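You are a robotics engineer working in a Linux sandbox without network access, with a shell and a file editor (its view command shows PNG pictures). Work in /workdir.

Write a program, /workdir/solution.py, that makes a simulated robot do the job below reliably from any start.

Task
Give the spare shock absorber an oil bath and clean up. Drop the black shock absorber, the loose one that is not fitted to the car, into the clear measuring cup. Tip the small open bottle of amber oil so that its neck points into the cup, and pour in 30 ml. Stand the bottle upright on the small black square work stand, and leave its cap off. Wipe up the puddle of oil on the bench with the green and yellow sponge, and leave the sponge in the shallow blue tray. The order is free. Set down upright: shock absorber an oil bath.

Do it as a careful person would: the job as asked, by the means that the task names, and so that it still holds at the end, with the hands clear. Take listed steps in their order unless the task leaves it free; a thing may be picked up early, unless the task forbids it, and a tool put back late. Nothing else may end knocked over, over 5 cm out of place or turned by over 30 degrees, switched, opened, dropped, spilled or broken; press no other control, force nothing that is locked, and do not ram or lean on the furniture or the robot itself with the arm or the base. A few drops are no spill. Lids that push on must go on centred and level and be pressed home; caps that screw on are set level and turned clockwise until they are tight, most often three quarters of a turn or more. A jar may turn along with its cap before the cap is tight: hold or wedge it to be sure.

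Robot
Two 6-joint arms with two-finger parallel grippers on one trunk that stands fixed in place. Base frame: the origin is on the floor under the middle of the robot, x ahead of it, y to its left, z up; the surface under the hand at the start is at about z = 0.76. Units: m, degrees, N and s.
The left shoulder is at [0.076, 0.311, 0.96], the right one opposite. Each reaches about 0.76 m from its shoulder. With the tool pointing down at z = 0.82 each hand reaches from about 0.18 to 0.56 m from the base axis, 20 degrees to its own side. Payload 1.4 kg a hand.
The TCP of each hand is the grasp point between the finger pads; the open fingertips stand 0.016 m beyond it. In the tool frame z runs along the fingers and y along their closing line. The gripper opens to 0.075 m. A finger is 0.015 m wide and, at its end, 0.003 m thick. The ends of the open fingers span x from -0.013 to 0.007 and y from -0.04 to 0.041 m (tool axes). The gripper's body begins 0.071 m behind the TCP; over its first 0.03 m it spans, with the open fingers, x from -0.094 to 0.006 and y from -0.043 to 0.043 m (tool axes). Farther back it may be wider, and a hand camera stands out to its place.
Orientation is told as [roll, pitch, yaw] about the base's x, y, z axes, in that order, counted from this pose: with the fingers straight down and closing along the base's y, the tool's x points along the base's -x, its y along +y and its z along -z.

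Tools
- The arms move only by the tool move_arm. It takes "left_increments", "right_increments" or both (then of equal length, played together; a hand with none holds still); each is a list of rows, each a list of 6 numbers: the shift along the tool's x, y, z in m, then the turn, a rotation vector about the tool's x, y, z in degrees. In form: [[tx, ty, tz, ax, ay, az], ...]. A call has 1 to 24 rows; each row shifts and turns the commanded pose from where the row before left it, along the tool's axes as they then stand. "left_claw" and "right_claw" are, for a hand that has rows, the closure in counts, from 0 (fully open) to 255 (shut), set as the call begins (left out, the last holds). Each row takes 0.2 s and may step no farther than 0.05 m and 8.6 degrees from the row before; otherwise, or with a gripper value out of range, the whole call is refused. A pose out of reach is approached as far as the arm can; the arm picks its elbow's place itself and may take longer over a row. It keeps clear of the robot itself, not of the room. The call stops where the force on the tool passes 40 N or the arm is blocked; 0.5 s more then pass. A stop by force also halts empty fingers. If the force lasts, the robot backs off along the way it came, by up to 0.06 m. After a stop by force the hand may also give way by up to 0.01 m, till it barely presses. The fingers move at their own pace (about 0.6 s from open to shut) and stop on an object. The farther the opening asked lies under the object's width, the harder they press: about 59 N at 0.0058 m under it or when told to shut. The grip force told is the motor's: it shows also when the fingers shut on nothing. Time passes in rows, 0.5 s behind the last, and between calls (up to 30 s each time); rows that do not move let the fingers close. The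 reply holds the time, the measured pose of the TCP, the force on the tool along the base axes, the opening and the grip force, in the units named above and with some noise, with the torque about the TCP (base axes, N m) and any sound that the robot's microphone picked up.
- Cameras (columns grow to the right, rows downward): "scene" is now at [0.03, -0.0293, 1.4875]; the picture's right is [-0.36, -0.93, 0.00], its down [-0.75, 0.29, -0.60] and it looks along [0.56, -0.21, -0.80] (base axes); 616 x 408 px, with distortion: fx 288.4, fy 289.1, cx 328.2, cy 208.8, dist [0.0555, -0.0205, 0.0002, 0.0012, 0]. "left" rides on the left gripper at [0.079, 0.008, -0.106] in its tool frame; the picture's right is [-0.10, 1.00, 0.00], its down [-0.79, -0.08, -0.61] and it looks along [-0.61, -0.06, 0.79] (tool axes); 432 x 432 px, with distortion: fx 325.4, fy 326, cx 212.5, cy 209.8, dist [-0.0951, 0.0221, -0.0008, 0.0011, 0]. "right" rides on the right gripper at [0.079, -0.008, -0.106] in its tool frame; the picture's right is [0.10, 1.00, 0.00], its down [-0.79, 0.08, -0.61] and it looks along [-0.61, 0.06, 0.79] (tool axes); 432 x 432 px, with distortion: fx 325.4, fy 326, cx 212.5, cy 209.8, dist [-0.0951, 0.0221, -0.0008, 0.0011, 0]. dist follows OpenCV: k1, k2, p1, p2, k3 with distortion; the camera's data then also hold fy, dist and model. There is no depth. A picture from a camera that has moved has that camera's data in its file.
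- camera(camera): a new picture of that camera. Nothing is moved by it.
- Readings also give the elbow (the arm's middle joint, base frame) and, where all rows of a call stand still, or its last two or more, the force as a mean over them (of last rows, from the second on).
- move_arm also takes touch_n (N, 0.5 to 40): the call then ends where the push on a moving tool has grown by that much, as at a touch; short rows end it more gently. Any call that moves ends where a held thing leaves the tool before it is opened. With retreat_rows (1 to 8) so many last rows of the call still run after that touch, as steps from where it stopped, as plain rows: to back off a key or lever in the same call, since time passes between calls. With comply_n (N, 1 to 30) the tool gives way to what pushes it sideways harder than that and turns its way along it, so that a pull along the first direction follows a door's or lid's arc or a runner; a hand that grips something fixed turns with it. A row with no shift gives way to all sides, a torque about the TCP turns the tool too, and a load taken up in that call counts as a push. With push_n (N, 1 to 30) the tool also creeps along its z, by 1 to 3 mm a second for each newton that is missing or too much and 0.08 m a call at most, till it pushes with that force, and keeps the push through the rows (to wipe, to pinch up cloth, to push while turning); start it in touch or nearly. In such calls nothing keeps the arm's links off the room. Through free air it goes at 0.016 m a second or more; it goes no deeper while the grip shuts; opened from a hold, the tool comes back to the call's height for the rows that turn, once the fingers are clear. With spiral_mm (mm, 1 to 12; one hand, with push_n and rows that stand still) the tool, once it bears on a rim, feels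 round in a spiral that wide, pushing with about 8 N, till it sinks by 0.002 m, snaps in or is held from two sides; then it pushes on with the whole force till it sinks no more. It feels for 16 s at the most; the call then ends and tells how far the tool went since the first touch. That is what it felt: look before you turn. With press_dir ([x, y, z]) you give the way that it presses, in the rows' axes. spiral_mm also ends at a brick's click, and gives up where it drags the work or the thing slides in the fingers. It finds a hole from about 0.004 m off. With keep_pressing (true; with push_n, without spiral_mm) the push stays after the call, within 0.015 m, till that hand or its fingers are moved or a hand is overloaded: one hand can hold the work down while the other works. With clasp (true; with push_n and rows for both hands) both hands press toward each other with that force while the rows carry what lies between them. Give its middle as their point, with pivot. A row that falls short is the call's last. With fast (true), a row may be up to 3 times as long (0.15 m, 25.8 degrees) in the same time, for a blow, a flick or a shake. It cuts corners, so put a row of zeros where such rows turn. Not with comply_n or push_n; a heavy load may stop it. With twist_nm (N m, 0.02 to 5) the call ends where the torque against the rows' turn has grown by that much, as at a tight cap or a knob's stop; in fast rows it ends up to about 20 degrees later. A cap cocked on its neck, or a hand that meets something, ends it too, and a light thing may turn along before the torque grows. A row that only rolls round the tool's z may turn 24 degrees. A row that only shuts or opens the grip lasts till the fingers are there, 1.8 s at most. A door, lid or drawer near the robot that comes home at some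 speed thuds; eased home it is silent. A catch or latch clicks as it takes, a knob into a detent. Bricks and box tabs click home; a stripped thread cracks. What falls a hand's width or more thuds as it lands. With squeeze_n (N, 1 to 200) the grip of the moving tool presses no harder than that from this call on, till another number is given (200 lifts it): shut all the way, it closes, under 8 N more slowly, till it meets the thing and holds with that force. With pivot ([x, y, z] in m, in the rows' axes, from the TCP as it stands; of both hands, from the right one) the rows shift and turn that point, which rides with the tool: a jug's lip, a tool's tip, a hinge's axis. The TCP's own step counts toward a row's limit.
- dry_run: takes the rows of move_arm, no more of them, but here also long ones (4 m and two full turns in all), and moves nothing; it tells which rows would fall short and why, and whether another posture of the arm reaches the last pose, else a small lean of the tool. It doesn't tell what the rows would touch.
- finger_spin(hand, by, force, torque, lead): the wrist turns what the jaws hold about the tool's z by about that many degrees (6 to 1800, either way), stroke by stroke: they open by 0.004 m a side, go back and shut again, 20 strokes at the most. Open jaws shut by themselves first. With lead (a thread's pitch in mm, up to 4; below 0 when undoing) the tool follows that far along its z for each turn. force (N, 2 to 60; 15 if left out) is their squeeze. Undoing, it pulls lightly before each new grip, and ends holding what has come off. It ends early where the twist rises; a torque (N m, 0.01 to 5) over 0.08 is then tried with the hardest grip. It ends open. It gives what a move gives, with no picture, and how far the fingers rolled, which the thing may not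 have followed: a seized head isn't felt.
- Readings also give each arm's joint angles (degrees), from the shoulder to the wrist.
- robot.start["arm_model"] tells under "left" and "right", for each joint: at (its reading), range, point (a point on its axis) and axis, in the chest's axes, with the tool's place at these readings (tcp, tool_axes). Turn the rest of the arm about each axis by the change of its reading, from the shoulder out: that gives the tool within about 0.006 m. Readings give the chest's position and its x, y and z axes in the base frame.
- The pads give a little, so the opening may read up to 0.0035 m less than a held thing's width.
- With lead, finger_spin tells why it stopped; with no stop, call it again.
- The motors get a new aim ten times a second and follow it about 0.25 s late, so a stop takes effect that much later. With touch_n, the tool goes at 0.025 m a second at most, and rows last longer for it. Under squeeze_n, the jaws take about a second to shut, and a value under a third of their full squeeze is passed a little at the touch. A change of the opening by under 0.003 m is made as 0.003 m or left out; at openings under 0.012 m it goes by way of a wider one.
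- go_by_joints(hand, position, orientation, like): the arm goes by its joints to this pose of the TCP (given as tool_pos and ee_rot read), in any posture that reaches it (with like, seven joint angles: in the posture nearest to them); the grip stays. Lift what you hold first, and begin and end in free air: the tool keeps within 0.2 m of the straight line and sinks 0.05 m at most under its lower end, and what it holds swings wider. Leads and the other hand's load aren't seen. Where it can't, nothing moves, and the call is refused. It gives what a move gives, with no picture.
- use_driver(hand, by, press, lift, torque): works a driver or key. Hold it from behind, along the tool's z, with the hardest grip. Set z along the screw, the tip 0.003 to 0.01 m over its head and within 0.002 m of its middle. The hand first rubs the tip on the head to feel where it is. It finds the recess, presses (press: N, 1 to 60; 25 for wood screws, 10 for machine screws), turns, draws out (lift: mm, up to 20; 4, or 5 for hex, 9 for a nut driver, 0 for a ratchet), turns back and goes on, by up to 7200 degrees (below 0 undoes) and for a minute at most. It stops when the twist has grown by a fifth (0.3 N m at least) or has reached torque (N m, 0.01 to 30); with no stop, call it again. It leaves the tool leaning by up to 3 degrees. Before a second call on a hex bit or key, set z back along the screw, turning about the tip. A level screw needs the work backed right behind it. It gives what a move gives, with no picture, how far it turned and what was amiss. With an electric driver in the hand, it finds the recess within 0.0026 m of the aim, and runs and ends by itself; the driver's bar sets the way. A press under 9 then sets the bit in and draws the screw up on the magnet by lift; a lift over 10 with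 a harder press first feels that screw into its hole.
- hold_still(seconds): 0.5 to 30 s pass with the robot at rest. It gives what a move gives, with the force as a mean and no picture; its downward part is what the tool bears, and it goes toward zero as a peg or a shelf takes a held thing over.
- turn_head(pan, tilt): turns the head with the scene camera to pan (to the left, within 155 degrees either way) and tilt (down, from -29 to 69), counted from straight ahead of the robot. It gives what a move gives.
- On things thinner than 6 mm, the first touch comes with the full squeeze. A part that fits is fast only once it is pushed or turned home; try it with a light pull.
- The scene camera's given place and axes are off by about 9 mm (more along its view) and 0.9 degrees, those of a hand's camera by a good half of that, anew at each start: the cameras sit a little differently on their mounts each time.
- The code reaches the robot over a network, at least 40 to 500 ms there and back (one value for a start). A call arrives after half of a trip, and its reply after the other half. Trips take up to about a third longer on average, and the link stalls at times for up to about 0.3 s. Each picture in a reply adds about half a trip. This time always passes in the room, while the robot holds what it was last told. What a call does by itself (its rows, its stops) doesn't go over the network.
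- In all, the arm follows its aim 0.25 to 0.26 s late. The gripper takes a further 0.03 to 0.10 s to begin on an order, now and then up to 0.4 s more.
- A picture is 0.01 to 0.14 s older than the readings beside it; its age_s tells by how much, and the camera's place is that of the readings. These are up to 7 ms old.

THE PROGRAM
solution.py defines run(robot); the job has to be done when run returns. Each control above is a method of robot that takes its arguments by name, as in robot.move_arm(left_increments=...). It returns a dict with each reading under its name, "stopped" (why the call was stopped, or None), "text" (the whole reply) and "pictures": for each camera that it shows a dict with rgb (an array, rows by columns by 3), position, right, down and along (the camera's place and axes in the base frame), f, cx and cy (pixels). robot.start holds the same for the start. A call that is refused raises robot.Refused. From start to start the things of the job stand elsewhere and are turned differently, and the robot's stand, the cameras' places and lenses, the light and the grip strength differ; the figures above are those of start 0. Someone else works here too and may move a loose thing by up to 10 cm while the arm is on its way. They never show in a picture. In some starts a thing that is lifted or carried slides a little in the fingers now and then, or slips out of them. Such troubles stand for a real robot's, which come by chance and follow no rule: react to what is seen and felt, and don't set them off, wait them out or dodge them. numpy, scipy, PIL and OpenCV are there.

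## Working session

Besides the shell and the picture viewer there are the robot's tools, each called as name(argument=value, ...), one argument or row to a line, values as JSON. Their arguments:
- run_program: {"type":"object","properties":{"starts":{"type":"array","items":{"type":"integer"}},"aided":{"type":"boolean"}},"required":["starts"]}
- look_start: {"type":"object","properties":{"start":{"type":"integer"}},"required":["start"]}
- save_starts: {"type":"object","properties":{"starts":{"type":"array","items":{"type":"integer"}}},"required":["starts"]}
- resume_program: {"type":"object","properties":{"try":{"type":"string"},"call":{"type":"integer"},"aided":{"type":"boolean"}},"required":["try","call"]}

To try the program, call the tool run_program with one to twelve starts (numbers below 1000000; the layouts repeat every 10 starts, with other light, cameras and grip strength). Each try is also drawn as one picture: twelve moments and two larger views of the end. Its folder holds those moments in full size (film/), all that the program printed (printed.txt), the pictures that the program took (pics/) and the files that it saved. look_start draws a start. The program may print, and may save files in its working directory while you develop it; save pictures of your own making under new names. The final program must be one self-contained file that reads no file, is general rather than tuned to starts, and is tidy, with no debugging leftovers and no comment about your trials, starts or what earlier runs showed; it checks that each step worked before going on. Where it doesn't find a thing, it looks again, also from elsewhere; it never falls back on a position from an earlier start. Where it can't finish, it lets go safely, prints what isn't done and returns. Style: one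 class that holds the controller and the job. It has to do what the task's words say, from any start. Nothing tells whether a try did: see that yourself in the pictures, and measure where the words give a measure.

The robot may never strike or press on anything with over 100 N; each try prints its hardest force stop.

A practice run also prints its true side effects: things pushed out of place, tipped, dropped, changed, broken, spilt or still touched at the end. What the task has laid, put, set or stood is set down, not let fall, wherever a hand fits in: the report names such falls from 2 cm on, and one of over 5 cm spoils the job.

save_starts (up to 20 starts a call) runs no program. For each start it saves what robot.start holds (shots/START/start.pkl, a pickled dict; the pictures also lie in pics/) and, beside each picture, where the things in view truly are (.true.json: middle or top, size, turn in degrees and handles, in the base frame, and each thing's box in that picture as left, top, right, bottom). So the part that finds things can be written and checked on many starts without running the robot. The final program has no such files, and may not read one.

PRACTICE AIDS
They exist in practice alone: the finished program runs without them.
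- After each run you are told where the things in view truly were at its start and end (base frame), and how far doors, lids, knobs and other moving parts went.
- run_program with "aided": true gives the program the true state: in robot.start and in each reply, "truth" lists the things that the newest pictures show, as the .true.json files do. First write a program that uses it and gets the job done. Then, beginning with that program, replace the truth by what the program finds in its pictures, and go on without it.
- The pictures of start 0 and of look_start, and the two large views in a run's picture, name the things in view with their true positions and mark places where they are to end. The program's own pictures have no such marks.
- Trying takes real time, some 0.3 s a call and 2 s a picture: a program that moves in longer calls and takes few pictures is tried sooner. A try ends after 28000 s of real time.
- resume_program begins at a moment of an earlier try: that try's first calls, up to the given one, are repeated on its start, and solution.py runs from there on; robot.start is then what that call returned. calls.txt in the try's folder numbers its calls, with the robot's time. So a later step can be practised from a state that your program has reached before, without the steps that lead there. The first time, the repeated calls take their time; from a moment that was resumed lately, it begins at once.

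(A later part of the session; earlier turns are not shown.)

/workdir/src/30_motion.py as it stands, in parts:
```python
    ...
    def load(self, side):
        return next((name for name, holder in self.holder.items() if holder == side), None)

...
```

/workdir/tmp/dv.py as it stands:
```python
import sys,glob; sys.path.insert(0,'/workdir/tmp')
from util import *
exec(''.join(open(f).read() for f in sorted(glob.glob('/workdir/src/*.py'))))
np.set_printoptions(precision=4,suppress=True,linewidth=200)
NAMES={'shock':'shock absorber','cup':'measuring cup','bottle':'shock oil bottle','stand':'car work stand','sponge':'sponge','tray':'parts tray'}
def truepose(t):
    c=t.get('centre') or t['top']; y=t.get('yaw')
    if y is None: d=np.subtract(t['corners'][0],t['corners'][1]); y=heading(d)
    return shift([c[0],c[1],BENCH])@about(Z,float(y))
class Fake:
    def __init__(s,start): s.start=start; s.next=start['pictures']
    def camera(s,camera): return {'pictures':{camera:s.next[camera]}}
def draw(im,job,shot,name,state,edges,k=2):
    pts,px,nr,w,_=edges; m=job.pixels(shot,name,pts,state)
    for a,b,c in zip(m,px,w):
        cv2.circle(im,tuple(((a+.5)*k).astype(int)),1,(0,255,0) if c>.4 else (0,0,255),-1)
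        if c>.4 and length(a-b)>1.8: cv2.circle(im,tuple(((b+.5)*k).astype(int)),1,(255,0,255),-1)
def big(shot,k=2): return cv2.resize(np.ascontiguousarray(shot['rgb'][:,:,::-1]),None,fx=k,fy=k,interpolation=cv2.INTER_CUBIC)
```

```bash
cd /workdir; cat src/40_plan.py src/45_dose.py
```

```text
    # ---------------------------------------------------------------- planning

    def balls(self, opening, name=None):
        """The gripper and what it holds, as balls (x, y, z, radius) in the tool frame."""
        finger = FINGER_BALLS + (0, opening / 2, 0, 0)
        balls = np.r_[finger, finger * (1, -1, 1, 1), BODY_BALLS]
        if name:
            points = apply(np.linalg.inv(self.grasp_of(name)), CLOUDS[name][::1 if name == "bottle" else 4])
            balls = np.r_[balls, np.c_[points, np.zeros(len(points))]]
        return balls

    def bulk(self, side, q):
        """A whole arm at these joint angles, as the centres and radii of balls."""
        joints = self.skeleton(side, q)
        limbs = [joints[..., :-1, :] + share * np.diff(joints, axis=-2) for share in (0.25, 0.5, 0.75, 1)]
        balls = self.balls(self.opening(side), self.load(side))
        balls = balls[(balls[:, 3] > 0.01) | (np.arange(len(balls)) % len(FINGER_BALLS) == 0)]
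        return (np.concatenate(limbs + [apply(self.forward(side, q), balls[:, :3])], -2),
                np.r_[np.full(12, LIMB_RADIUS), balls[:, 3]])

    @staticmethod
    def spacing(first, second):
        """The least gap between each of some sets of balls and each of some others."""
        (mine, my_radii), (theirs, their_radii) = first, second
        gaps = cdist(mine.reshape(-1, 3), theirs.reshape(-1, 3)).reshape(len(mine), -1, len(my_radii), theirs[..., 0].size)
        gaps = (gaps - my_radii[:, None]).min((1, 2)).reshape(len(mine), len(theirs), -1, len(their_radii))
        return (gaps - their_radii).min((2, 3))

    def room(self, poses, balls, skip=(), beside=0.008, hollow=None):
        """How far the balls could sink at each pose before they came near a thing on the bench."""
        centres = apply(poses, balls[:, :3])
        room = centres[..., 2] - balls[:, 3] - TRUNK_TOP + 3 * np.maximum(centres[..., 0] - balls[:, 3] - TRUNK_FRONT, 0)
        for name, (long, wide, rounding, height) in FOOTPRINTS.items():
            if name in self.anchor and name not in skip and name not in self.holder:
                local = apply(np.linalg.inv(self.pose(name)), centres)
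                aside = length(np.maximum(np.abs(local[..., :2]) - (long, wide), 0)) - rounding
                aside = (np.abs(aside) if name == hollow else aside) - balls[:, 3] - beside
                room = np.minimum(room, local[..., 2] - balls[:, 3] - height + 3 * np.maximum(aside, 0))
        return room.min(-1)

    def strain(self, side, poses, balls=None, skip=()):
        """The cost of poses for being near the joints' limits or near other things."""
        slack = self.slack(side, poses)
        cost = 10 * ramp(slack, 15, 0) ** 2 + NEVER * (slack < 0)
        if balls is not None:
            room = self.room(poses, balls, skip)
            cost = cost + 15 * ramp(room, 0.035, 0) ** 2 + NEVER * (room < 0)
        return cost

    @staticmethod
    def cheapest(cost, purpose):
        if not np.min(cost) < NEVER:
            raise RuntimeError(f"there is no free way to {purpose}")
        return np.unravel_index(np.argmin(cost), np.shape(cost))

    def spot(self, name):
        return place(self.pose(name))

    def viewpoint(self, side, target, distance, swing=0.0):
        """A pose that points the fingers at a target from a distance, as steeply as reach allows."""
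        yaw, lean = grid(np.arange(-20, 21, 10), np.arange(5, 60, 5))
        poses = (shift(target) @ hand(heading(target - self.shoulder[side]) + swing + yaw, lean)
                 @ along(Z, -distance))
        cost = self.strain(side, poses, self.balls(OPEN, self.load(side))) + 0.1 * lean + 0.1 * np.abs(yaw)
        return poses[self.cheapest(cost, "look at the bench")]

    def vantage(self, side, name, goal):
        """A pose near a goal from which the hand's camera sees a thing past what the hand holds."""
        shot, load = self.shots[side], self.load(side)
        self.hide(shot, None, [load])
        x, y, z, back = grid(*[np.arange(-.08, .09, .04)] * 2, [.05, .08], [0, 20] if load == "bottle" else [0, 20, 40])
        poses = shift(np.c_[x, y, z]) @ goal @ about(Y, back)
        pixels = self.lens(shot, apply(np.linalg.inv(poses @ self.mount[side]) @ self.pose(name), CLOUDS[name]))
        cost = (self.strain(side, poses, self.balls(self.opening(side), load)) + 50 * length(np.c_[x, y, z])
                + 40 * self.sample(shot["hidden"].astype(np.float32), pixels, 1).mean(-1) + 0.1 * back)
        return poses[self.cheapest(cost, f"look at the {name}")]

    def plan_bottle(self):
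        """Tool poses in the bottle's frame: two to look from, then the grasp."""
        bottle = self.pose("bottle")
        yaw, lean, rise = grid(np.arange(-100, 61, 5), [60, 63], [0.03, 0.055])
        grasps = along(Z, 0.055 + 0.001 * (lean - 60)) @ hand(0, lean)
        backs = [shift(share * (np.outer(rise, Z) - 0.065 * X)) for share in (1, 0.45, 0)]
        ways = about(Z, yaw)[:, None] @ np.stack([back @ grasps for back in backs], 1)
        ways = np.linalg.inv(bottle) @ shift(place(bottle)) @ ways
        cost = (self.strain("left", bottle @ ways, self.balls(OPEN), ["bottle"]).max(1)
                + self.stand_options(grasps[:, None])[1].min(1) + (lean - 60) + 60 * rise
                + 0.03 * np.abs(yaw - heading(place(bottle) - self.shoulder["left"])))
        return ways[self.cheapest(cost, "take the bottle")]

    def stand_options(self, grasp):
        """Tool poses that stand the held bottle on the work stand, and their costs."""
        stand = self.spot("stand")
        yaw, short = grid(np.arange(-50, 51, 10), [0, 0.007, 0.014])
        facing = about(Z, heading(stand - self.shoulder["left"]))
        poses = shift(stand + Z * STAND_TOP) @ facing @ along(X, -short) @ about(Z, yaw) @ grasp
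        cost = sum(self.strain("left", pose, self.balls(OPEN), ["stand", "bottle"])
                   for pose in (poses, along(Z, 0.03) @ poses, poses @ along(Z, -0.06)))
        return poses, cost + 0.03 * np.abs(yaw) + 300 * short

    def pouring(self, azimuth, spin, tilts):
        """Tool poses that tip the held bottle toward an azimuth, its mouth low over the cup."""
        poses = (shift(self.spot("cup") + Z * CUP_HEIGHT) @ about(Z, azimuth) @ along(X, -0.008)
                 @ about(Y, tilts) @ about(Z, -spin) @ along(Z, -MOUTH) @ self.grasp_of("bottle"))
        balls = self.balls(self.opening("left"), "bottle")
        lowest = (apply(poses, balls[:, :3])[..., 2] - balls[:, 3]).min(-1) - BENCH
        lift = np.maximum(0.010 + 0.008 * ramp(tilts, 95, 75) - self.room(poses, balls),
                          0.03 + 0.05 * ramp(tilts, 60, READY) - lowest)
        return along(Z, lift) @ poses, lift

    def plan_pour(self):
        """Which way to tip the bottle, and from where the right hand's camera watches the cup."""
        cup = self.spot("cup")
        azimuth, spin = grid(np.arange(-180, 180, 15), np.arange(-60, 61, 15))
        poses, lift = self.pouring(azimuth[:, None], spin[:, None], np.array([READY, 55, 70, 85, 100, DEEPEST]))
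        pour_cost = self.strain("left", poses).max(1) + 400 * lift[:, 2:].mean(1)
        pours = np.argsort(pour_cost)[:20]
        pourer, radii = self.bulk("left", self.inverse("left", poses[pours]))

        bearing, distance, slope = grid(np.arange(10, 141, 10), np.arange(.26, .47, .04), [16, 22, 28])
        sights = shift(cup + Z * 0.02) @ about(Z, bearing) @ about(Y, slope)
        watches = (shift(place(sights @ along(X, -distance))) @ hand(bearing, 68 - slope)
                   @ shift(-place(self.mount["right"])))
        rays = np.stack(grid(np.arange(-.16, .07, .02), [-.02, 0, .02], [0], [.004]), -1)
        behind = apply(shift(cup) @ about(Z, bearing), np.stack(grid(np.arange(.03, .17, .02), [-.035, 0, .035], [0]), -1))
        overview = self.shots["scene"]
        tinted = self.sample(self.material(overview, "bath"), self.pixels(overview, None, behind), 0).mean(-1)
        watch_cost = (self.strain("right", watches, self.balls(OPEN)) + 30 * distance + 0.25 * slope + 25 * tinted
                      + 8 * ramp(self.room(sights, rays[rays[:, 0] > 0], ["cup", "shock"]), 0, -.02)
                      + 30 * ramp(self.room(sights, rays[rays[:, 0] < 0], ["cup"]), .02, 0))
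        views = np.argsort(watch_cost)[:90]

        ways = np.linspace(self.joints("right"), self.inverse("right", watches[views]), 12, axis=1)
        apart = np.minimum(self.spacing((pourer[:, :1], radii), self.bulk("right", ways[:, 6:])),
                           self.spacing((pourer, radii), self.bulk("right", ways[:, -1:])))
        sight = self.spacing((pourer[:, 2:], radii), (apply(sights[views], rays[1::3, :3]), np.zeros(1)))
        cost = (pour_cost[pours, None] + watch_cost[views] + 30 * ramp(sight, .03, .01)
                + 25 * ramp(apart, .11, .05) + NEVER * (apart < .05))
        i, j = self.cheapest(cost, "pour")
        self.note("pour plan", azimuth[pours[i]], spin[pours[i]], lift[pours[i]], bearing[views[j]], distance[views[j]], slope[views[j]], apart[i, j], sight[i, j], cost[i, j])
        return azimuth[pours[i]], spin[pours[i]], watches[views[j]]

    def from_above(self, name, grasps, cost):
        """The cheapest of these grasps, after two poses to look from on the way along the fingers."""
        side, pose = ARM[name], self.pose(name)
        ways = self.eased(side, pose @ grasps[:, None] @ along(Z, [-0.11, -0.05, 0]))
        ways[:, 2] = pose @ grasps
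        cost = cost + self.strain(side, ways, self.balls(GRIPS[name][2]), [name]).max(1)
        return np.linalg.inv(pose) @ ways[self.cheapest(cost, f"take the {name}")]

    def plan_shock(self):
        """The shock is taken near its far end, so that tipping the hand forward hangs it upright."""
        lean, side = grid(np.arange(-25, 36, 5), np.arange(-20, 21, 10))
        lowest = 0.006 * np.abs(np.sin(np.radians(lean))) + 0.012 * np.abs(np.sin(np.radians(side)))
        grasps = shift(np.outer(0.002 + lowest, Z) + 0.016 * X) @ hand(0, lean, side) @ along(Z, -0.016)
        cost = self.bath_options(grasps[:, None])[1].min(1) + 0.4 * np.abs(side) + 0.1 * np.abs(lean)
        return self.from_above("shock", np.r_[grasps, about(Z, 180.0) @ grasps], np.r_[cost, cost])

    def bath_options(self, grasp):
        """Tool poses that hang the held shock low in the cup, and their costs."""
        azimuth, tilt = grid(np.arange(-120, 121, 15), [5, 12, 20, 28, 36])
        poses = (shift(self.spot("cup")) @ about(Z, azimuth) @ along(X, -0.02 * np.sin(np.radians(tilt)))
                 @ about(Y, tilt - 90) @ shift([0.0305, 0, -0.008]) @ grasp)
        balls = self.balls(GRIPS["shock"][2] - 0.012)
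        lift = np.maximum(0.006 - self.room(poses, balls, ["shock"], 0.004, hollow="cup"), 0.008)
        poses = along(Z, lift) @ poses
        lowest = (apply(poses, balls[:, :3])[..., 2] - balls[:, 3]).min(-1) - BENCH
        cost = self.strain("left", poses) + self.strain("left", along(Z, 0.06) @ poses)
        return poses, cost + 500 * lift + 0.15 * np.abs(tilt - 12) + 20 * ramp(lowest, 0.04, 0.015) + NEVER * (lowest < 0.012)

    def plan_sponge(self):
        lean, side = grid(np.arange(-10, 41, 10), np.arange(-15, 16, 5))
        grasps = along(Z, 0.016) @ hand(0, lean, side) @ along(Z, -0.014)
        target = self.spot("sponge") if self.puddle is None else self.puddle.mean(0)
        wipes = shift(target) @ about(Z, np.arange(-90, 136, 15)) @ along(Y, [[-0.04], [0.04]])
        cost = (self.tray_options(grasps[:, None, None])[1].min(1) + 0.5 * np.abs(side) + 0.15 * np.abs(lean - 15)
                + np.sort(self.strain("right", wipes @ grasps[:, None, None]).max(1))[:, 2])
        return self.from_above("sponge", np.r_[grasps, about(Z, 180.0) @ grasps], np.r_[cost, cost])

    def tray_options(self, grasp):
        """Runs of tool poses that put the held sponge into the tray, and their costs.

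        It hovers with one corner low, dips that corner in, slides it up to the walls and lies down.
        """
        flip, sign, roll, pitch = (a[:, None] for a in grid([0, 180], [-1, 1], [0, 5, 10, 15], [0, 5, 10]))
        poses = (self.pose("tray") @ about(Z, flip) @ along(Z, TRAY_FLOOR + np.array([.022, .005, .005, .002]))
                 @ along(X, np.array([.008, .008, -.003, -.005]) - .045)
                 @ along(Y, sign * (np.array([.005, .005, -.003, -.003]) - .030))
                 @ about(Y, -np.maximum(pitch, [13, 13, 13, 0])) @ about(X, sign * np.maximum(roll, [14, 14, 14, 0]))
                 @ along(X, .045) @ along(Y, sign * .030) @ grasp)
        cost = self.strain("right", poses[..., ::3, :, :], self.balls(OPEN), ["tray", "sponge"]).max(-1)
        return poses, cost + (0.7 * roll + pitch).ravel()

    def plan_stroke(self, puddle):
        """Tool poses along a stroke of the held sponge that begins beside the puddle and crosses it."""
        yaw, way, before, beyond = grid(np.arange(-180, 180, 15), [-1, 1], np.arange(.025, .07, .01), np.arange(0, .05, .01))
        local = apply(about(Z, -yaw), puddle)
        middle, extent = (local.max(1) + local.min(1)) / 2, np.ptp(local, axis=1)
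        across = way[:, None] * np.linspace(-before, beyond, 6, axis=1)
        poses = (about(Z, yaw) @ shift(middle))[:, None] @ along(Y, across) @ self.grasp_of("sponge")
        missed = np.maximum(extent[:, 0] - 0.07, 0) + np.maximum(extent[:, 1] / 2 - 0.01 - beyond, 0)
        cost = (self.strain("right", poses, self.balls(self.opening("right"), "sponge")).max(1)
                + 500 * missed - 250 * before - 60 * beyond + 0.01 * np.abs(self.inverse("right", poses[:, 3])[:, 5]))
        best = self.cheapest(cost, "wipe")
        self.note("stroke", yaw[best], way[best], before[best], beyond[best], self.room(poses[best], self.balls(self.opening("right"), "sponge")).min(), self.slack("right", poses[best]).min())
        return poses[best]

    # ---------------------------------------------------------------- dosing

    def oil_in_cup(self, shot):
        """Millilitres in the cup, from the height of the amber column."""
        def column(depth):
            profile = [(CUP_FLOOR, CUP_BORE), (CUP_FLOOR + depth, CUP_BORE + CUP_FLARE * depth)]
            return self.outline(shot, "cup", parts=[("bath", rings(profile), (-1, 1))])[0]

        self.hide(shot, "cup", [])
        depths = np.arange(0.0005, 0.045, 0.002)
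        fits = [self.slide(shot, column(depth), 5) for depth in depths]
        best = int(np.argmax([score for _, score in fits]))
        if fits[best][1] < 0.35:
            return 0.0
        offset, depth = fits[best][0], depths[best]
        for reach in (3, 2, 2):
            _, points, pixels, normals = column(depth)[0]
            _, edges, _, weights, _ = self.edges(shot, [("bath", points, pixels + offset, normals)], reach)
            raised = points + 0.001 * Z * (points[:, 2:] - CUP_FLOOR) / depth
            slope = np.c_[normals, ((self.pixels(shot, "cup", raised) - pixels) * normals).sum(1)]
            misses = ((edges - pixels - offset) * normals).sum(1)
            trust = np.sqrt(weights / (1 + (2 * misses / reach) ** 2))
            change = np.linalg.lstsq(slope * trust[:, None], misses * trust, rcond=1e-3)[0]
            offset, depth = offset + change[:2], max(depth + 0.001 * change[2], 0.0002)
        self.note("level", depth, offset, fits[best][1], np.average(misses, weights=trust + 1e-9))
        top = CUP_BORE + CUP_FLARE * depth
        return 1e6 * np.pi * depth * (CUP_BORE ** 2 + CUP_BORE * top + top ** 2) / 3

    def tilt(self):
        return np.degrees(np.arccos(self.pose("bottle")[2, 2]))

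    def tip(self, aim, *tilts):
        """Take the bottle's mouth over the cup through these tilts at a brisk, even pace."""
        rows = [self.tilt()]
        for tilt in tilts:
            rows.extend(np.linspace(rows[-1], tilt, 2 + int(abs(tilt - rows[-1]) / 7))[1:])
        self.drive("left", self.inverse("left", self.pouring(*aim, np.array(rows[1:]))[0]), rest=0)

    def gauge(self):
        """Measure the oil in the cup anew and tell how much has been added."""
        shot = self.shoot("right")
        found = self.see(shot, "cup", stray=0.005, least=0.3)
        before, measured = self.poured, self.oil_in_cup(shot)
        if measured < before - 3 or not (found or measured):
            raise RuntimeError("the cup cannot be read")
        self.poured = measured
        return measured - before

    def dose(self, aim):
        """Pour in short tips. Each ends by itself and is sized by what the one before gave."""
        brink, gained = FIRST, 0.0
        self.gauge()
        for _ in range(30):
            missing = DOSE - self.poured
            if missing < 0.7:
                return
            past = np.clip(0.7 * missing / TIP_YIELD, 0.9, 8 if gained > 0.5 else 5)
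            dwell = int(np.clip(2 * (brink - DEEPEST + 4), 0, 12))
            peak = min(brink + past, DEEPEST)
            self.look("left")
            self.tip(aim, peak, *[peak] * (1 + dwell), min(brink, DEEPEST) - 10)
            gained = self.gauge()
            self.note("pulse", brink, peak, dwell, gained, self.poured)
            brink = peak - gained / TIP_YIELD + gained / DRAIN_YIELD + (dwell > 0 and gained < 0.5) * (brink - peak + 2)
        raise RuntimeError("no more oil comes")
```

```bash
cd /workdir; cat src/50_job.py src/98_note.py dev/hooks.py build.sh
```

```text
    # ---------------------------------------------------------------- looking

    def look(self, camera, needed=None):
        """Take a picture with a hand's camera and fit all that it shows.

        A needed thing has to be there, unless the head camera has twice found it in place since.
        """
        shot = self.shoot(camera)
        self.see(shot, self.load(camera) or camera, stray=0.01 if self.load(camera) else 0)
        for name in self.anchor:
            if name != needed and name not in self.holder and name not in self.support.values():
                self.see(shot, name, stray=0.005, least=0.65)
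        if needed:
            expected = self.spot(needed)
            if not self.see(shot, needed):
                self.misses[needed] += 1
                if self.misses[needed] < 3:
                    raise RuntimeError(f"the {needed} is not where it was expected")
            if length(self.spot(needed) - expected) > 0.02:
                raise RuntimeError(f"the {needed} has been moved")
        return shot

    def find_puddle(self, shot):
        """Note the largest patch of oil that lies on bare bench; later on, what is left of it."""
        self.hide(shot, None, self.anchor)
        xs, ys = np.arange(.30, .78, .003), np.arange(-.35, .40, .003)
        spots = np.stack(grid(xs, ys, [BENCH]), -1).reshape(len(xs), len(ys), 3)
        oil, bare = (self.sample(self.masked(shot, name), self.pixels(shot, None, spots)) for name in ("oil", "bench"))
        near = self.puddle is None or length(spots - self.puddle.mean(0)) < 0.08
        labels, count = ndimage.label(ndimage.binary_opening((oil > 0.5) & near, np.ones((3, 3))))
        for patch in sorted((labels == label + 1 for label in range(count)), key=np.sum, reverse=True):
            around = np.abs(ndimage.distance_transform_edt(~patch) - 5) < 2
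            self.note("patch", patch.sum(), spots[patch].mean(0), (bare[around] < 0.5).mean())
            if (bare[around] < 0.5).mean() < 0.25:
                self.puddle = spots[patch]
                self.done.discard("wipe")
                return

    def survey(self):
        """Clear the head camera's view and find all that is still needed, from elsewhere if need be."""
        for side in ("right", "left"):
            self.park(side)
        wanted = {name for step in STEPS if step not in self.done for name in STEPS[step][0]}
        missing = [name for name in SHAPES if name in wanted and name not in self.holder]
        for camera, aim, within in (("scene", (0, 55), .14), ("scene", (15, 48), .25), ("scene", (-15, 60), 1),
                                    ("left", (.52, .15), 1), ("right", (.52, -.10), 1)):
            if camera == "scene":
                self.reading = self.robot.turn_head(pan=aim[0], tilt=aim[1])
            elif self.load(camera):
                continue
            else:
                self.travel(camera, self.viewpoint(camera, np.r_[aim, BENCH], 0.22))
            shot = self.shoot(camera)
            missing = [name for name in missing
                       if not (name in self.anchor and self.see(shot, name, stray=0.01, least=0.55))
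                       and not self.search(shot, name, within)]
            self.find_puddle(shot)
            if camera in SIDES:
                self.park(camera)
            if not missing and self.puddle is not None:
                return

    def calibrate(self):
        """Look at the things from several sides with each hand, which shows up the arms' errors."""
        for side, names in (("left", ("cup", "stand", "bottle")), ("right", ("tray", "sponge"))):
            middle = np.mean([self.spot(name) for name in names], 0)
            for swing in (35, -35):
                self.travel(side, self.viewpoint(side, middle, 0.2, swing))
                self.look(side)
            if side == "left":
                self.look_into_cup()
                self.park(side)

    def look_into_cup(self):
        self.travel("left", self.viewpoint("left", self.spot("cup") + 0.03 * Z, 0.13))
        return self.look("left")

    # ---------------------------------------------------------------- handling

    def set_free(self, name):
        """Believe that a thing which has left the fingers rests on what lies below it."""
        pose, below, height = self.pose(name), None, BENCH
        for support, top in (("stand", STAND_TOP), ("tray", TRAY_FLOOR)):
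            if support in self.anchor and (np.abs(place(np.linalg.inv(self.pose(support)) @ pose)[:2])
                                           < FOOTPRINTS[support][:2]).all():
                below, height = support, BENCH + top
        self.assume(name, shift(np.r_[place(pose)[:2], height]) @ about(Z, heading(pose[:3, 0])), below, 0.2)

    def fetch(self, name):
        """Take a thing unless it is held already, looking at it anew on the way there."""
        side = ARM[name]
        if self.load(side) == name:
            return
        self.put_back(side)
        wide, asked, squeeze = GRIPS[name][2:]
        way = {"bottle": self.plan_bottle, "shock": self.plan_shock, "sponge": self.plan_sponge}[name]()
        self.travel(side, self.pose(name) @ way[0])
        for stage in way[1:]:
            self.look(side, name)
            if self.opening(side) > wide + 0.005:
                self.grip(side, wide)
            self.move(side, self.pose(name) @ stage, 0.3)
        self.settle(side, self.pose(name) @ way[-1])
        self.note("grasping", name)
        self.jostle(name, 0.15)
        self.grip(side, asked, squeeze)
        if not self.holds(side, name):
            raise RuntimeError(f"the fingers missed the {name}")
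        tool, pose = self.tool(side), self.pose(name)
        askew = heading(tool[:3, 1]) - heading(pose[:3, 1])
        centre = place(np.linalg.inv(pose) @ tool) - place(way[-1]) * (1, 1, 0)
        pose = pose @ about(Z, askew) @ along(Y, place(about(Z, -askew) @ shift(centre))[1])
        self.assume(name, pose, side, 0.15)
        self.origin[name] = pose
        self.move(side, self.eased(side, along(Z, 0.04) @ tool), 0.3)
        self.look(side)

    def release(self, side, opening=OPEN):
        self.note("releasing", self.load(side))
        self.set_free(self.load(side))
        self.grip(side, opening)

    def set_down(self, side, goal):
        """Lower what the hand holds until it stands at the tool's goal, let go and back off."""
        self.move(side, along(Z, 0.010) @ goal, 0.25)
        self.settle(side, along(Z, 0.010) @ goal)
        self.move(side, along(Z, -0.003) @ goal, 0.12)
        self.release(side)
        self.move(side, self.eased(side, goal @ along(Z, -0.06)), 0.4)

    def put_back(self, side):
        """Return what a hand holds, if anything, to the place it was taken from."""
        name = self.load(side)
        if name:
            goal = self.origin[name] @ self.grasp_of(name)
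            self.travel(side, self.eased(side, along(Z, 0.03) @ goal))
            self.set_down(side, goal)

    def carry(self, name, target, options, height):
        """Bring a thing above its target, looking at that on the way; returns the cheapest option."""
        side = ARM[name]
        self.fetch(name)
        poses, cost = options(self.grasp_of(name))
        goal = poses[self.cheapest(cost, f"reach the {target}")].reshape(-1, 4, 4)[0]
        self.travel(side, self.vantage(side, target, goal))
        self.look(side, target)
        poses, cost = options(self.grasp_of(name))
        choice = self.cheapest(cost, f"reach the {target}")
        hover = along(Z, height) @ poses[choice].reshape(-1, 4, 4)[0]
        self.travel(side, hover)
        self.settle(side, hover, 0.003)
        self.look(side)
        return options(self.grasp_of(name))[0][choice]

    # ---------------------------------------------------------------- the job

    def wipe(self):
        if self.puddle is None:
            raise RuntimeError("the puddle has not been found")
        self.done.discard("stow_sponge")
        self.fetch("sponge")
        stroke = self.plan_stroke(self.puddle)
        self.travel("right", along(Z, 0.02) @ stroke[0])
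        pressed = along(Z, -0.004) @ stroke
        self.follow("right", np.r_[along(Z, [0.006]) @ stroke[0], pressed[1:]], 0.25)
        self.move("right", pressed[1], 0.3)
        self.move("right", pressed[-1], 0.3)
        self.rise("right", 0.04)
        self.look("right")

    def stow_sponge(self):
        run = self.carry("sponge", "tray", self.tray_options, 0.0)
        self.move("right", run[1], 0.2)
        self.follow("right", np.r_[self.line(run[1], run[2]), self.line(run[2], run[3])], 0.2)
        self.release("right")
        self.move("right", self.eased("right", self.tool("right") @ along(Z, -0.10)), 0.4)
        self.look("right", "sponge")
        lying = apply(np.linalg.inv(self.pose("tray")) @ self.pose("sponge"), slab(.090, .060, .008, [(0, 0)]))
        self.note("lying", lying[:, 2].min(), lying[:, 2].max(), lying.mean(0))
        if lying[:, 2].max() > TRAY_RIM - 0.005 or length(lying.mean(0)[:2]) > 0.012:
            raise RuntimeError("the sponge does not lie flat in the tray")

    def pour(self):
        self.fetch("bottle")
        azimuth, spin, watch = self.plan_pour()
        self.travel("left", self.pouring(azimuth, spin, np.array(READY))[0])
        self.travel("right", watch)
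        self.look("right", "cup")
        try:
            self.follow("left", self.pouring(azimuth, spin, np.linspace(READY, FIRST - 5, 8))[0], 0.4)
            self.dose((azimuth, spin))
        finally:
            if self.load("left"):
                self.follow("left", self.pouring(azimuth, spin, np.linspace(self.tilt(), READY, 12))[0], 0.5)
        self.park("right")

    def stand_bottle(self):
        self.set_down("left", self.carry("bottle", "stand", self.stand_options, 0.025))
        self.look("left", "bottle")
        if self.support.get("bottle") != "stand":
            raise RuntimeError("the bottle is beside the work stand")

    def bathe_shock(self):
        if self.support.get("shock") != "cup":
            goal = self.carry("shock", "cup", self.bath_options, 0.05)
            self.move("left", goal, 0.2)
            self.release("left", self.opening("left") + 0.012)
            self.assume("shock", self.pose("cup"), "cup", 0)
            self.move("left", goal @ along(Z, -0.02) @ along(X, -0.03), 0.3)
            self.grip("left", OPEN)
        shot = self.look_into_cup()
        inside = np.zeros(shot["gripper"].shape, np.uint8)
        self.fill(inside, self.pixels(shot, "cup", rings([(CUP_FLOOR, CUP_BORE), (0.04, CUP_BORE)])))
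        share = self.material(shot, "black")[inside > 0].mean()
        self.note("bathed", share)
        if share < 0.05:
            self.support.pop("shock")
            raise RuntimeError("the shock absorber is not to be seen in the cup")

    def regroup(self):
        """Open the empty hands, take the arms out of the way and look at the bench again."""
        for side in SIDES:
            if not self.load(side) and self.opening(side) < OPEN - 0.003:
                self.grip(side, OPEN)
            if not self.load(side) and place(self.tool(side))[2] < 0.92:
                self.rise(side, 0.06)
        self.survey()

    def attempt(self, action, *arguments):
        try:
            action(*arguments)
            return True
        except (RuntimeError, self.robot.Refused) as trouble:
            print(f"{action.__name__}: {trouble}")
            return False

    def run(self):
        self.attempt(self.regroup)
        if not self.attempt(self.calibrate):
            self.attempt(self.regroup)
        tries = dict.fromkeys(STEPS, TRIES)
        while step := next((step for step in STEPS if step not in self.done and tries[step]), None):
            tries[step] -= 1
            if self.attempt(getattr(self, step)):
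                self.done.add(step)
            if step not in self.done or "bottle" not in self.holder:
                self.attempt(self.regroup)
        for side in SIDES:
            self.attempt(self.put_back, side)
            self.attempt(self.park, side)
        for step, (_, amiss) in STEPS.items():
            if step not in self.done:
                print(f"Not done: {amiss}.")
    def note(self, *a):
        pass


import pickle, time, traceback
np.set_printoptions(precision=4,suppress=True,linewidth=200)
NAMES={'shock':'shock absorber','cup':'measuring cup','bottle':'shock oil bottle','stand':'car work stand','sponge':'sponge','tray':'parts tray'}
def P(*a):
    with open('out.txt','a') as f: print(*a,file=f)
class Spy:
    def __init__(s,robot): s.r=robot; s.start=robot.start; s.Refused=robot.Refused; s.truth={}; s.take(robot.start); s.pics=[]
    def take(s,r):
        for t in r.get('truth',[]) or []: s.truth[t['name']]=dict(t,t=r.get('t'))
        return r
    def camera(s,camera):
        r=s.take(s.r.camera(camera=camera)); s.pics.append(dict(r['pictures'][camera],camera=camera)); return r
    def __getattr__(s,n): return lambda **k: s.take(getattr(s.r,n)(**k))
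class Dev(OilBath):
    def __init__(s,robot):
        s.log=[]; s.info={}; super().__init__(Spy(robot))
    def slim(s): return {a:b for a,b in s.reading.items() if a not in('pictures','text','arm_model','truth')}
    def snap(s): return pickle.loads(pickle.dumps(dict(state=s.state,cov=s.cov.astype(np.float64),anchor=s.anchor,holder=s.holder,reading=s.slim(),posture=s.posture,white=s.white,truth=s.robot.truth,done=s.done,support=s.support,misses=s.misses,puddle=s.puddle,poured=s.poured)))
    def err(s,name):
        t=s.robot.truth.get(NAMES.get(name))
        if not t or name not in s.anchor: return ''
        c={'shock':.008,'cup':.03,'bottle':.054,'stand':.05,'sponge':.016,'tray':.01}[name]; T=s.pose(name)
        c=.025 if name=='stand' and t.get('centre') else c; e=(place(T@along(Z,c))-(t.get('centre') or t['top']))*1000; o='e(%.0f %.0f %.0f)'%tuple(e)
        if name in('tray','shock') and name not in s.holder: o+=' y%.0f'%((heading(T[:3,0])-t['yaw']+90)%180-90)
        if name=='bottle' and name in s.holder: o+=' t%.0f/%s'%(s.tilt(),t.get('tilt'))
        return o
    def shoot(s,camera):
        sn=s.snap(); sh=super().shoot(camera); sh['i']=len(s.robot.pics)-1; s.log.append(('shoot',sh['i'],sn)); P(f"#{sh['i']} {camera} t={s.reading['t']}"); return sh
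    def see(s,shot,name,stray=0.025,least=0.4):
        s.info={}; ok=super().see(shot,name,stray,least); s.log.append(('see',shot['i'],name,stray,least,ok))
        if s.info or least<.5: P('    ',name,'ok' if ok else 'NO',' '.join(f'{k}{v:.2f}' for k,v in s.info.items()),s.err(name))
        return ok
    def assume(s,name,pose,holder=None,size=1.0):
        if size!=1.0: s.log.append(('assume',name,pose,holder,size,s.slim()))
        super().assume(name,pose,holder,size)
    def search(s,shot,name,within):
        keep=dict(s.anchor),dict(s.support),s.state.copy(),s.cov.copy(); ok=super().search(shot,name,within); t=s.robot.truth.get(NAMES[name])
        if t:
            c=t.get('centre') or t['top']
            if not ok or length(s.spot(name)[:2]-c[:2])>.045: P('  SEARCH WRONG',name,ok,c)
        return ok
    def note(s,k,*a):
        if k=='see': s.info.update(q=a[4],s=a[5])
        elif k=='unmoved': s.info['u']=a[0]
        elif k=='search': P('  search',a[0],a[1][0],next((g for g in a[1] if length(g[1]-a[1][0][1])>.03),None))
        elif k=='sent':
            s.log.append(('sent',a[0],a[1],s.slim(),s.load(a[0]),dict(s.robot.truth)))
            if s.reading['stopped']: P('  STOPPED',s.reading['stopped'][:90],s.opening(a[0]),s.reading[a[0]+'_grip_force'])
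            for k,v in s.reading.items():
                if 'leant' in k or 'out of reach' in k or 'sound' in k or 'heard' in k: P('  REMARK',k,v)
        elif k in('grasping','releasing'):
            t=s.robot.truth.get(NAMES[a[0]],{}); side=ARM[a[0]]; P(' ',k,a[0],s.err(a[0]),t.get('centre'),t.get('tilt'),'tool',place(s.tool(side)),'open',s.opening(side),s.reading[side+'_contact_force'])
        else: P(' ',k,*[np.round(x,4) if not isinstance(x,str) else x for x in a])
    def attempt(s,step,*a):
        def wrapped(*a):
            P('==',step.__name__,*a,s.reading['t'])
            try: step(*a)
            except Exception as e: P('  TROUBLE',repr(e)); raise
        wrapped.__name__=step.__name__
        return super().attempt(wrapped,*a)
def run(robot):
    job=JOB(robot)
    try: job.run()
    except Exception: P(traceback.format_exc()); print(traceback.format_exc()[-600:])
    P('end',job.reading['t'],job.offsets('left'),job.offsets('right'))
    pickle.dump(dict(start=robot.start,log=job.log,pics=job.robot.pics),open('log.pkl','wb'))
AID=True
JOB=Dev
#!/bin/bash
cd /workdir; cat src/*.py dev/hooks.py "$@" > solution.py; python -c "import ast;ast.parse(open('solution.py').read())"; wc -l solution.py
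```

View /workdir/start0/pics/000_scene.png

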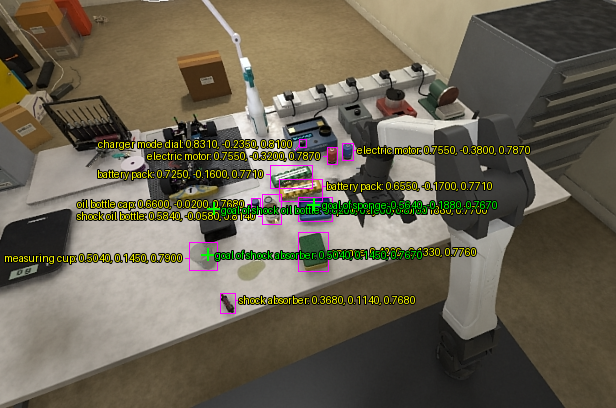

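```bash
cd /workdir; ls runs | tail -15; cd tmp; cat rel.py; python rel.py 016 | head -70; cat ../dev/x6.py; cat ../shots/0/pics/000_scene.true.json | python -c "
import json,sys
d=json.load(sys.stdin)
for t in (d if isinstance(d,list) else d.get('things',d)): 
    if t['name'] in ('sponge','parts tray'): print(t)"
```

```text
014_start0
014_start10
014_start20
015_start0
015_start1
016_start30
016_start31
016_start32
016_start33
016_start34
016_start35
016_start36
016_start37
016_start38
016_start39
from rp import *
np.set_printoptions(precision=0,suppress=True,linewidth=200)
for f in sorted(glob.glob(f'/workdir/runs/{sys.argv[1]}*/log.pkl')):
    L=pickle.load(open(f,'rb')); S=[e for e in L['log'] if e[0]=='sent' and e[1]=='right']
    for i in range(3,len(S)-1):
        if S[i-1][4]=='sponge' and S[i][4] is None and S[i][3]['right_opening']>.06 and not S[i-1][3]['stopped']:
            o=f[-10:-8]+f" {S[i][3]['t']:6.1f}"
            t0=S[i-3][5]['parts tray']
            for k in (i-2,i-1,i+1):
                sp,tr=S[k][5]['sponge'],S[k][5]['parts tray']
                c=apply(about(Z,-tr['yaw']),np.array(sp['corners'])-tr['centre'])*1000; c[:,2]-=6
                c=c[np.argsort(heading(c))]
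                o+=' |'+' '.join('(%3.0f%4.0f%3.0f)'%tuple(x) for x in c) if k>i else ' |'+' '.join('%3.0f'%x[2] for x in c)
            o+=' mv %.0f'%(length(np.array(tr['centre'])-t0['centre'])*1000)
            print(o)
print(S[0][5]['sponge'])
30   77.0 |  4   7   6  26 |  4   7   6  26 |(-45 -31 16) ( 48 -29  6) ( 46  31  6) (-47  29 16) mv 4
30  133.1 |  4   8   6  26 |  4   8   6   0 |(-46 -32 16) ( 47 -31  6) ( 46  29  6) (-47  28 16) mv 4
30  187.6 |  6   8   6  25 |  6   8   6   0 |(-40 -37  6) ( 48 -29 20) ( 42  35 28) (-47  28 13) mv 3
31  131.1 | 25  18  33  16 | 24   5   9   6 |(-38 -20 28) ( 50  -4 32) ( 40  57 11) (-48  40  8) mv 6
31  191.1 | 24   7   8   5 | 24   7   8   5 |(-44 -28 16) ( 49 -27  7) ( 48  32  7) (-45  31 16) mv 4
31  256.0 | 27   7   7   4 |  2   7   7   4 |(-46 -31 16) ( 46 -32  6) ( 47  27  6) (-46  28 16) mv 7
31  306.0 | 23  16  30  13 | 24   5   9   5 |(-46 -31 15) ( 42 -36 28) ( 47  29 17) (-41  33  4) mv 4
32   68.1 | 25  19  33  16 | 15   6   7   5 |(-47 -30 14) ( 41 -35 28) ( 47  28 18) (-41  35  5) mv 7
33   66.2 | 16  23  14  31 |  7  -1   0   7 |(-46 -33  6) ( 47 -29 16) ( 44  31 16) (-48  27  7) mv 4
33  110.0 |  7  19  18   6 |  7  18  18   6 |(-48 -28  7) ( 44 -33 16) ( 47  27 16) (-46  32  6) mv 4
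33  151.9 | 18  22  12  32 |  7  18  17   8 |(-46 -32  6) ( 47 -28 16) ( 44  32 16) (-49  28  7) mv 5
33  195.7 | 17  23  13  32 |  7  18  18   8 |(-47 -32  7) ( 45 -28 16) ( 42  32 16) (-51  27  8) mv 5
33  240.8 |  6  15   5  21 |  6  18  18   7 |(-46 -33  6) ( 47 -29 16) ( 45  31 16) (-49  27  7) mv 5
33  282.4 | 34  20  10  26 |  4  17  18   6 |(-46 -32  6) ( 47 -30 16) ( 46  30 16) (-47  28  7) mv 5
34   97.5 | 13  32  43  25 | -2   6   6  25 |(-46 -32 16) ( 47 -31  6) ( 47  28  6) (-47  28 16) mv 12
35  145.0 | 46  28  19  39 |  7   2   4   8 |(-49 -26  7) ( 45 -31 16) ( 47  29 16) (-45  33  6) mv 8
36   73.7 | 23   8   7  22 | 23   8   7  22 |(-43 -32 16) ( 50 -28  8) ( 48  32  7) (-45  29 16) mv 6
36  127.7 | -2   8   7  -3 | -2   8   7  -3 |(-42 -32 16) ( 51 -28  8) ( 48  32  7) (-45  28 16) mv 5
36  174.2 | -1   8   7  -2 | -1   8   7  -2 |(-42 -32 16) ( 50 -29  8) ( 49  30  7) (-45  28 16) mv 4
36  230.7 |  1   8   8   0 |  0   8   8   0 |(-42 -32 16) ( 52 -26  8) ( 47  33  7) (-45  28 16) mv 6
37   75.9 | 19  25  16  34 |  6  25   5   7 |(-41 -35 28) ( 47 -31 14) ( 42  33  4) (-46  29 18) mv 6
37  134.7 | 17  23  15  34 |  6  22   0   7 |(-46 -28  6) ( 47 -29 16) ( 46  31 16) (-46  31  6) mv 4
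38  166.0 | 14  23  12  29 |  6  -2  -2   7 |(-45 -31  6) ( 47 -29 16) ( 45  30 16) (-47  28  7) mv 4
38  225.6 | 19  27  18  33 |  8   2   5   8 |(-46 -32  6) ( 47 -28 16) ( 44  32 16) (-48  28  7) mv 7
39  134.2 |  0   8   6  24 | -1   7   6  -2 |(-46 -40  8) ( 43 -43 20) ( 44  22 28) (-45  24 15) mv 5
39  174.4 | 14  33  18  24 |  5   9   5  24 |(-41 -34  4) ( 48 -27 18) ( 41  37 28) (-47  30 14) mv 6
39  230.2 |  5   8   6  26 |  5   7   6   1 |(-41 -34  4) ( 48 -28 18) ( 41  36 28) (-47  29 14) mv 5
39  282.7 |  5   8   6   0 |  5   7   6   1 |(-40 -35  4) ( 49 -26 18) ( 40  38 28) (-48  29 13) mv 4
39  321.8 |  5   8   6   1 |  5   7   6   1 |(-43 -26 13) ( 45 -20 29) ( 42  44 23) (-46  39  8) mv 12
39  373.4 |  8  22  36  21 |  6   6   5  17 |(-45 -32 16) ( 48 -30  7) ( 47  30  6) (-47  27 16) mv 6
{'name': 'sponge', 'centre': [0.426, -0.165, 0.776], 'corners': [[0.467, -0.201, 0.763], [0.443, -0.114, 0.777], [0.385, -0.13, 0.763], [0.409, -0.216, 0.763]], 'top_z': 0.792, 't': 3.6}
def run(robot):
    s=FF(robot); var={-21.1:0,-9.0:1}.get(robot.start['head pan, tilt'][0],2); P('var',var)
    def st(tag,k,n):
        t=s.truth[n]; R,p=s.pose(k)
        P(tag,s.r['t'],p,s.r[k+'_opening'],s.r[k+'_grip_force'],s.r[k+'_contact_force'],t['centre'],t.get('tilt'),t.get('yaw'),t.get('foot_top_z',t.get('top_z')),s.r['stopped'])
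    s.goj('left',hand(0,0),[0.25,0.5,1.03]); s.goj('right',hand(0,0),[0.25,-0.5,1.03])
    s.note(robot.turn_head(pan=0,tilt=55)); s.pic('scene','scene')
    k='left'; n='shock absorber'; t=s.truth[n]; c=np.array(t['centre']); a=rot(Z,28)@X; R=hand(28,-15)
    p=c+a*0.012; s.goj(k,R,p+[0,0,0.11]); s.pic(k,'shock')
    s.lin(k,R,p+[0,0,0.035]); s.fine(k,R,p+[0,0,0.035]); s.pic(k,'shock'); st('above',k,n)
    s.lin(k,R,p+[0,0,-0.012],step=0.004,touch_n=[4,6,8][var],claw=90); st('touch',k,n); s.pic(k,'shock')
    R1,p1=s.pose(k); s.lin(k,R1,p1+[0,0,0.002]); st('back',k,n)
    s.grip(k,255,squeeze_n=20); st('grip',k,n)
    s.lin(k,R1,p1+[0,0,0.12]); st('lift',k,n); s.pic(k,'shock')
    cup=np.array(s.truth['measuring cup']['centre']); R=hand(-20,57); p=np.r_[cup[:2],0.89]; s.goj(k,R,p); s.fine(k,R,p); st('over',k,n); s.pic(k,'shock')
    d=cup-np.array(s.truth[n]['centre']); p=s.pose(k)[1]+[d[0],d[1],d[2]+0.010]
    s.lin(k,R,p+[0,0,0.05]); s.fine(k,R,p+[0,0,0.05]); s.lin(k,R,p,step=0.008); st('in',k,n); s.pic(k,'shock')
    s.grip(k,160); st('open',k,n); s.lin(k,R,p+[-0.01,0,0.07]); st('away',k,n); s.pic(k,'shock'); P(s.truth['measuring cup'])
    s.goj(k,hand(-70,30),[0.37,0.27,0.93])
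    k='right'; n='sponge'; c=np.array(s.truth[n]['centre']); R=hand(-6,20)
    p=np.r_[c[:2],0.87]; s.goj(k,R,p); s.pic(k,'sponge')
    p=np.r_[c[:2]-[0,0.004],0.788]; s.lin(k,R,p,step=0.015); s.fine(k,R,p); st('at',k,n)
    s.grip(k,[90,110,130][var]); s.grip(k,[90,110,130][var]); st('grip',k,n); z=s.pose(k)[1][2]
    s.lin(k,R,p+[0,0,0.05]); st('lift',k,n); s.pic(k,'sponge')
    zz=z-[0.0,0.003,0.006][var]
    for i,(a,b) in enumerate((([0.44,-0.02],[0.44,0.07]),([0.44,0.07],[0.44,0.0]),([0.41,0.045],[0.47,0.045]))):
        s.lin(k,R,np.r_[a,z+0.04]); s.lin(k,R,np.r_[a,zz],step=0.01); s.fine(k,R,np.r_[a,zz],n=2); st('down',k,n)
        s.lin(k,R,np.r_[b,zz],step=0.01); st('wiped',k,n)
        s.lin(k,R,np.r_[b,z+0.06]); s.pic('left','wipe')
    t=s.truth['parts tray']; c=np.array(t['centre']); R=hand(76,20); p=np.r_[c[:2],0.88]; P(s.kin[k].ik(R,p),s.kin[k].ik(R,p-[0,0,0.09]))
    s.goj(k,R,p); s.pic(k,'tray'); s.pic('scene','end')
    d=c-np.array(s.truth[n]['centre']); p=s.pose(k)[1]+[d[0],d[1],d[2]+0.009]
    s.lin(k,R,p+[0,0,0.03]); s.fine(k,R,p+[0,0,0.03]); st('over',k,n); s.pic(k,'tray'); s.lin(k,R,p,step=0.008); st('in',k,n); s.grip(k,30); s.lin(k,R,p+[0,0,0.08]); st('away',k,n); s.pic(k,'tray')
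    P(s.truth['parts tray']); s.save()
{'name': 'sponge', 'centre': [0.422, -0.133, 0.776], 'corners': [[0.47, -0.108, 0.763], [0.381, -0.098, 0.763], [0.374, -0.158, 0.777], [0.463, -0.168, 0.789]], 'top_z': 0.792, 'box': [298, 232, 328, 271]}
{'name': 'parts tray', 'centre': [0.564, -0.188, 0.77], 'size': [0.1, 0.075, 0.02], 'yaw': 76.0, 'tilt': 0, 'foot_top_z': [0.76, 0.78], 'box': [298, 197, 332, 221]}
```

```bash
cd /workdir; grep -n -A4 "releasing sponge" runs/016_start3{2,3,4,7}/out.txt | grep "#"; cat tmp/crop.py; cat tmp/rp.py | head -40
```

```text
runs/016_start32/out.txt-73-#12 right t=70.5
runs/016_start33/out.txt-68-#12 right t=68.6
runs/016_start33/out.txt-117-#22 right t=112.3
runs/016_start33/out.txt-164-#32 right t=154.2
runs/016_start33/out.txt-210-#42 right t=198.2
runs/016_start33/out.txt-256-#52 right t=243.2
runs/016_start33/out.txt-301-#62 right t=284.8
runs/016_start34/out.txt-101-#15 right t=100.0
runs/016_start37/out.txt-82-#13 right t=78.3
runs/016_start37/out.txt-141-#24 right t=137.1
"""python crop.py RUN:i,j+.. name width zoom  (raw crops round a thing)"""
from rp import *
ims=[]; name=sys.argv[2]; w=int(sys.argv[3]); K=float(sys.argv[4])
for spec in sys.argv[1].split('+'):
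    run,idx=spec.split(':')
    for i in map(int,idx.split(',')):
        j,sh,sees=restore(run,i); im=big(sh,K)
        c=j.pixels(sh,name,np.array([[0,0,FOOTPRINTS[name][3]/2]]))[0]; im=cv2.getRectSubPix(im,(int(w*K),int(w*K)),tuple(c*K))
        cv2.putText(im,f'{run} {i}',(5,15),0,.5,(255,255,0),1); ims.append(im)
cv2.imwrite('/workdir/tmp/a.png',tile(ims,min(len(ims),max(1,int(1900/ims[0].shape[1])))))
"""replay: python tmp/rp.py RUN i,j,k [names] [k] [crop] -> tmp/a.png"""
from dv import *
import pickle,copy
class R(OilBath):
    im=None; k=2
    def note(s,k,*a):
        if k=='see':
            s.last=a
            if s.im is not None: draw(s.im,s,a[0],a[1],a[2],a[3],s.k)
_c={}
def load(run):
    if run not in _c: _c[run]=pickle.load(open(glob.glob(f'/workdir/runs/{run}*/log.pkl')[0],'rb'))
    return _c[run]
def restore(run,i,cls=R):
    L=load(run); f=Fake(L['start']); j=cls(f)
    sn=copy.deepcopy(next(e[2] for e in L['log'] if e[0]=='shoot' and e[1]==i))
    for k in('state','cov','anchor','holder','reading','posture','white','done','support','misses','puddle','poured'):
        if k in sn: setattr(j,k,sn[k])
    for n in j.anchor: j.misses.setdefault(n,0)
    p=L['pics'][i]; f.next={p['camera']:p}; j.truth=sn['truth']
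    return j,j.shoot(p['camera']),[e[2:] for e in L['log'] if e[0]=='see' and e[1]==i]
def tile(ims,cols):
    h=max(i.shape[0] for i in ims); w=max(i.shape[1] for i in ims)
    ims=[cv2.copyMakeBorder(i,0,h-i.shape[0],0,w-i.shape[1],cv2.BORDER_CONSTANT) for i in ims]
    while len(ims)%cols: ims.append(np.zeros_like(ims[0]))
    return np.vstack([np.hstack(ims[i:i+cols]) for i in range(0,len(ims),cols)])
if __name__=='__main__':
    ims=[]; names=sys.argv[2].split(',') if len(sys.argv)>2 and sys.argv[2]!='-' else None; K=float(sys.argv[3]) if len(sys.argv)>3 else 1.4
    for spec in sys.argv[1].split('+'):
      run,idx=spec.split(':')
      for i in map(int,idx.split(',')):
        j,sh,sees=restore(run,i); j.k=K; im=big(sh,K)
        for name,stray,least,ok in sees:
            j.im=im if not names or name in names else None; j.last=None
            if name in j.anchor or name in SIDES:
                r=j.see(sh,name,stray,least)
                if j.im is not None: print(run,i,name,r,None if j.last is None else np.round(j.last[4:],2))
        if len(sys.argv)>4:
            c=j.pixels(sh,names[0],np.array([[0,0,FOOTPRINTS[names[0]][3]/2]]))[0]; w=int(sys.argv[4]); im=cv2.getRectSubPix(im,(int(w*K),int(w*K)),tuple(c*K))
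        cv2.putText(im,f'{run} {i}',(5,15),0,.5,(255,255,0),1); ims.append(im)
```

```bash
cd /workdir/tmp; python crop.py 016_start32:12+016_start33:12,22+016_start34:15+016_start37:13,24 sponge 260 1.9
```

```text
(no output)
```

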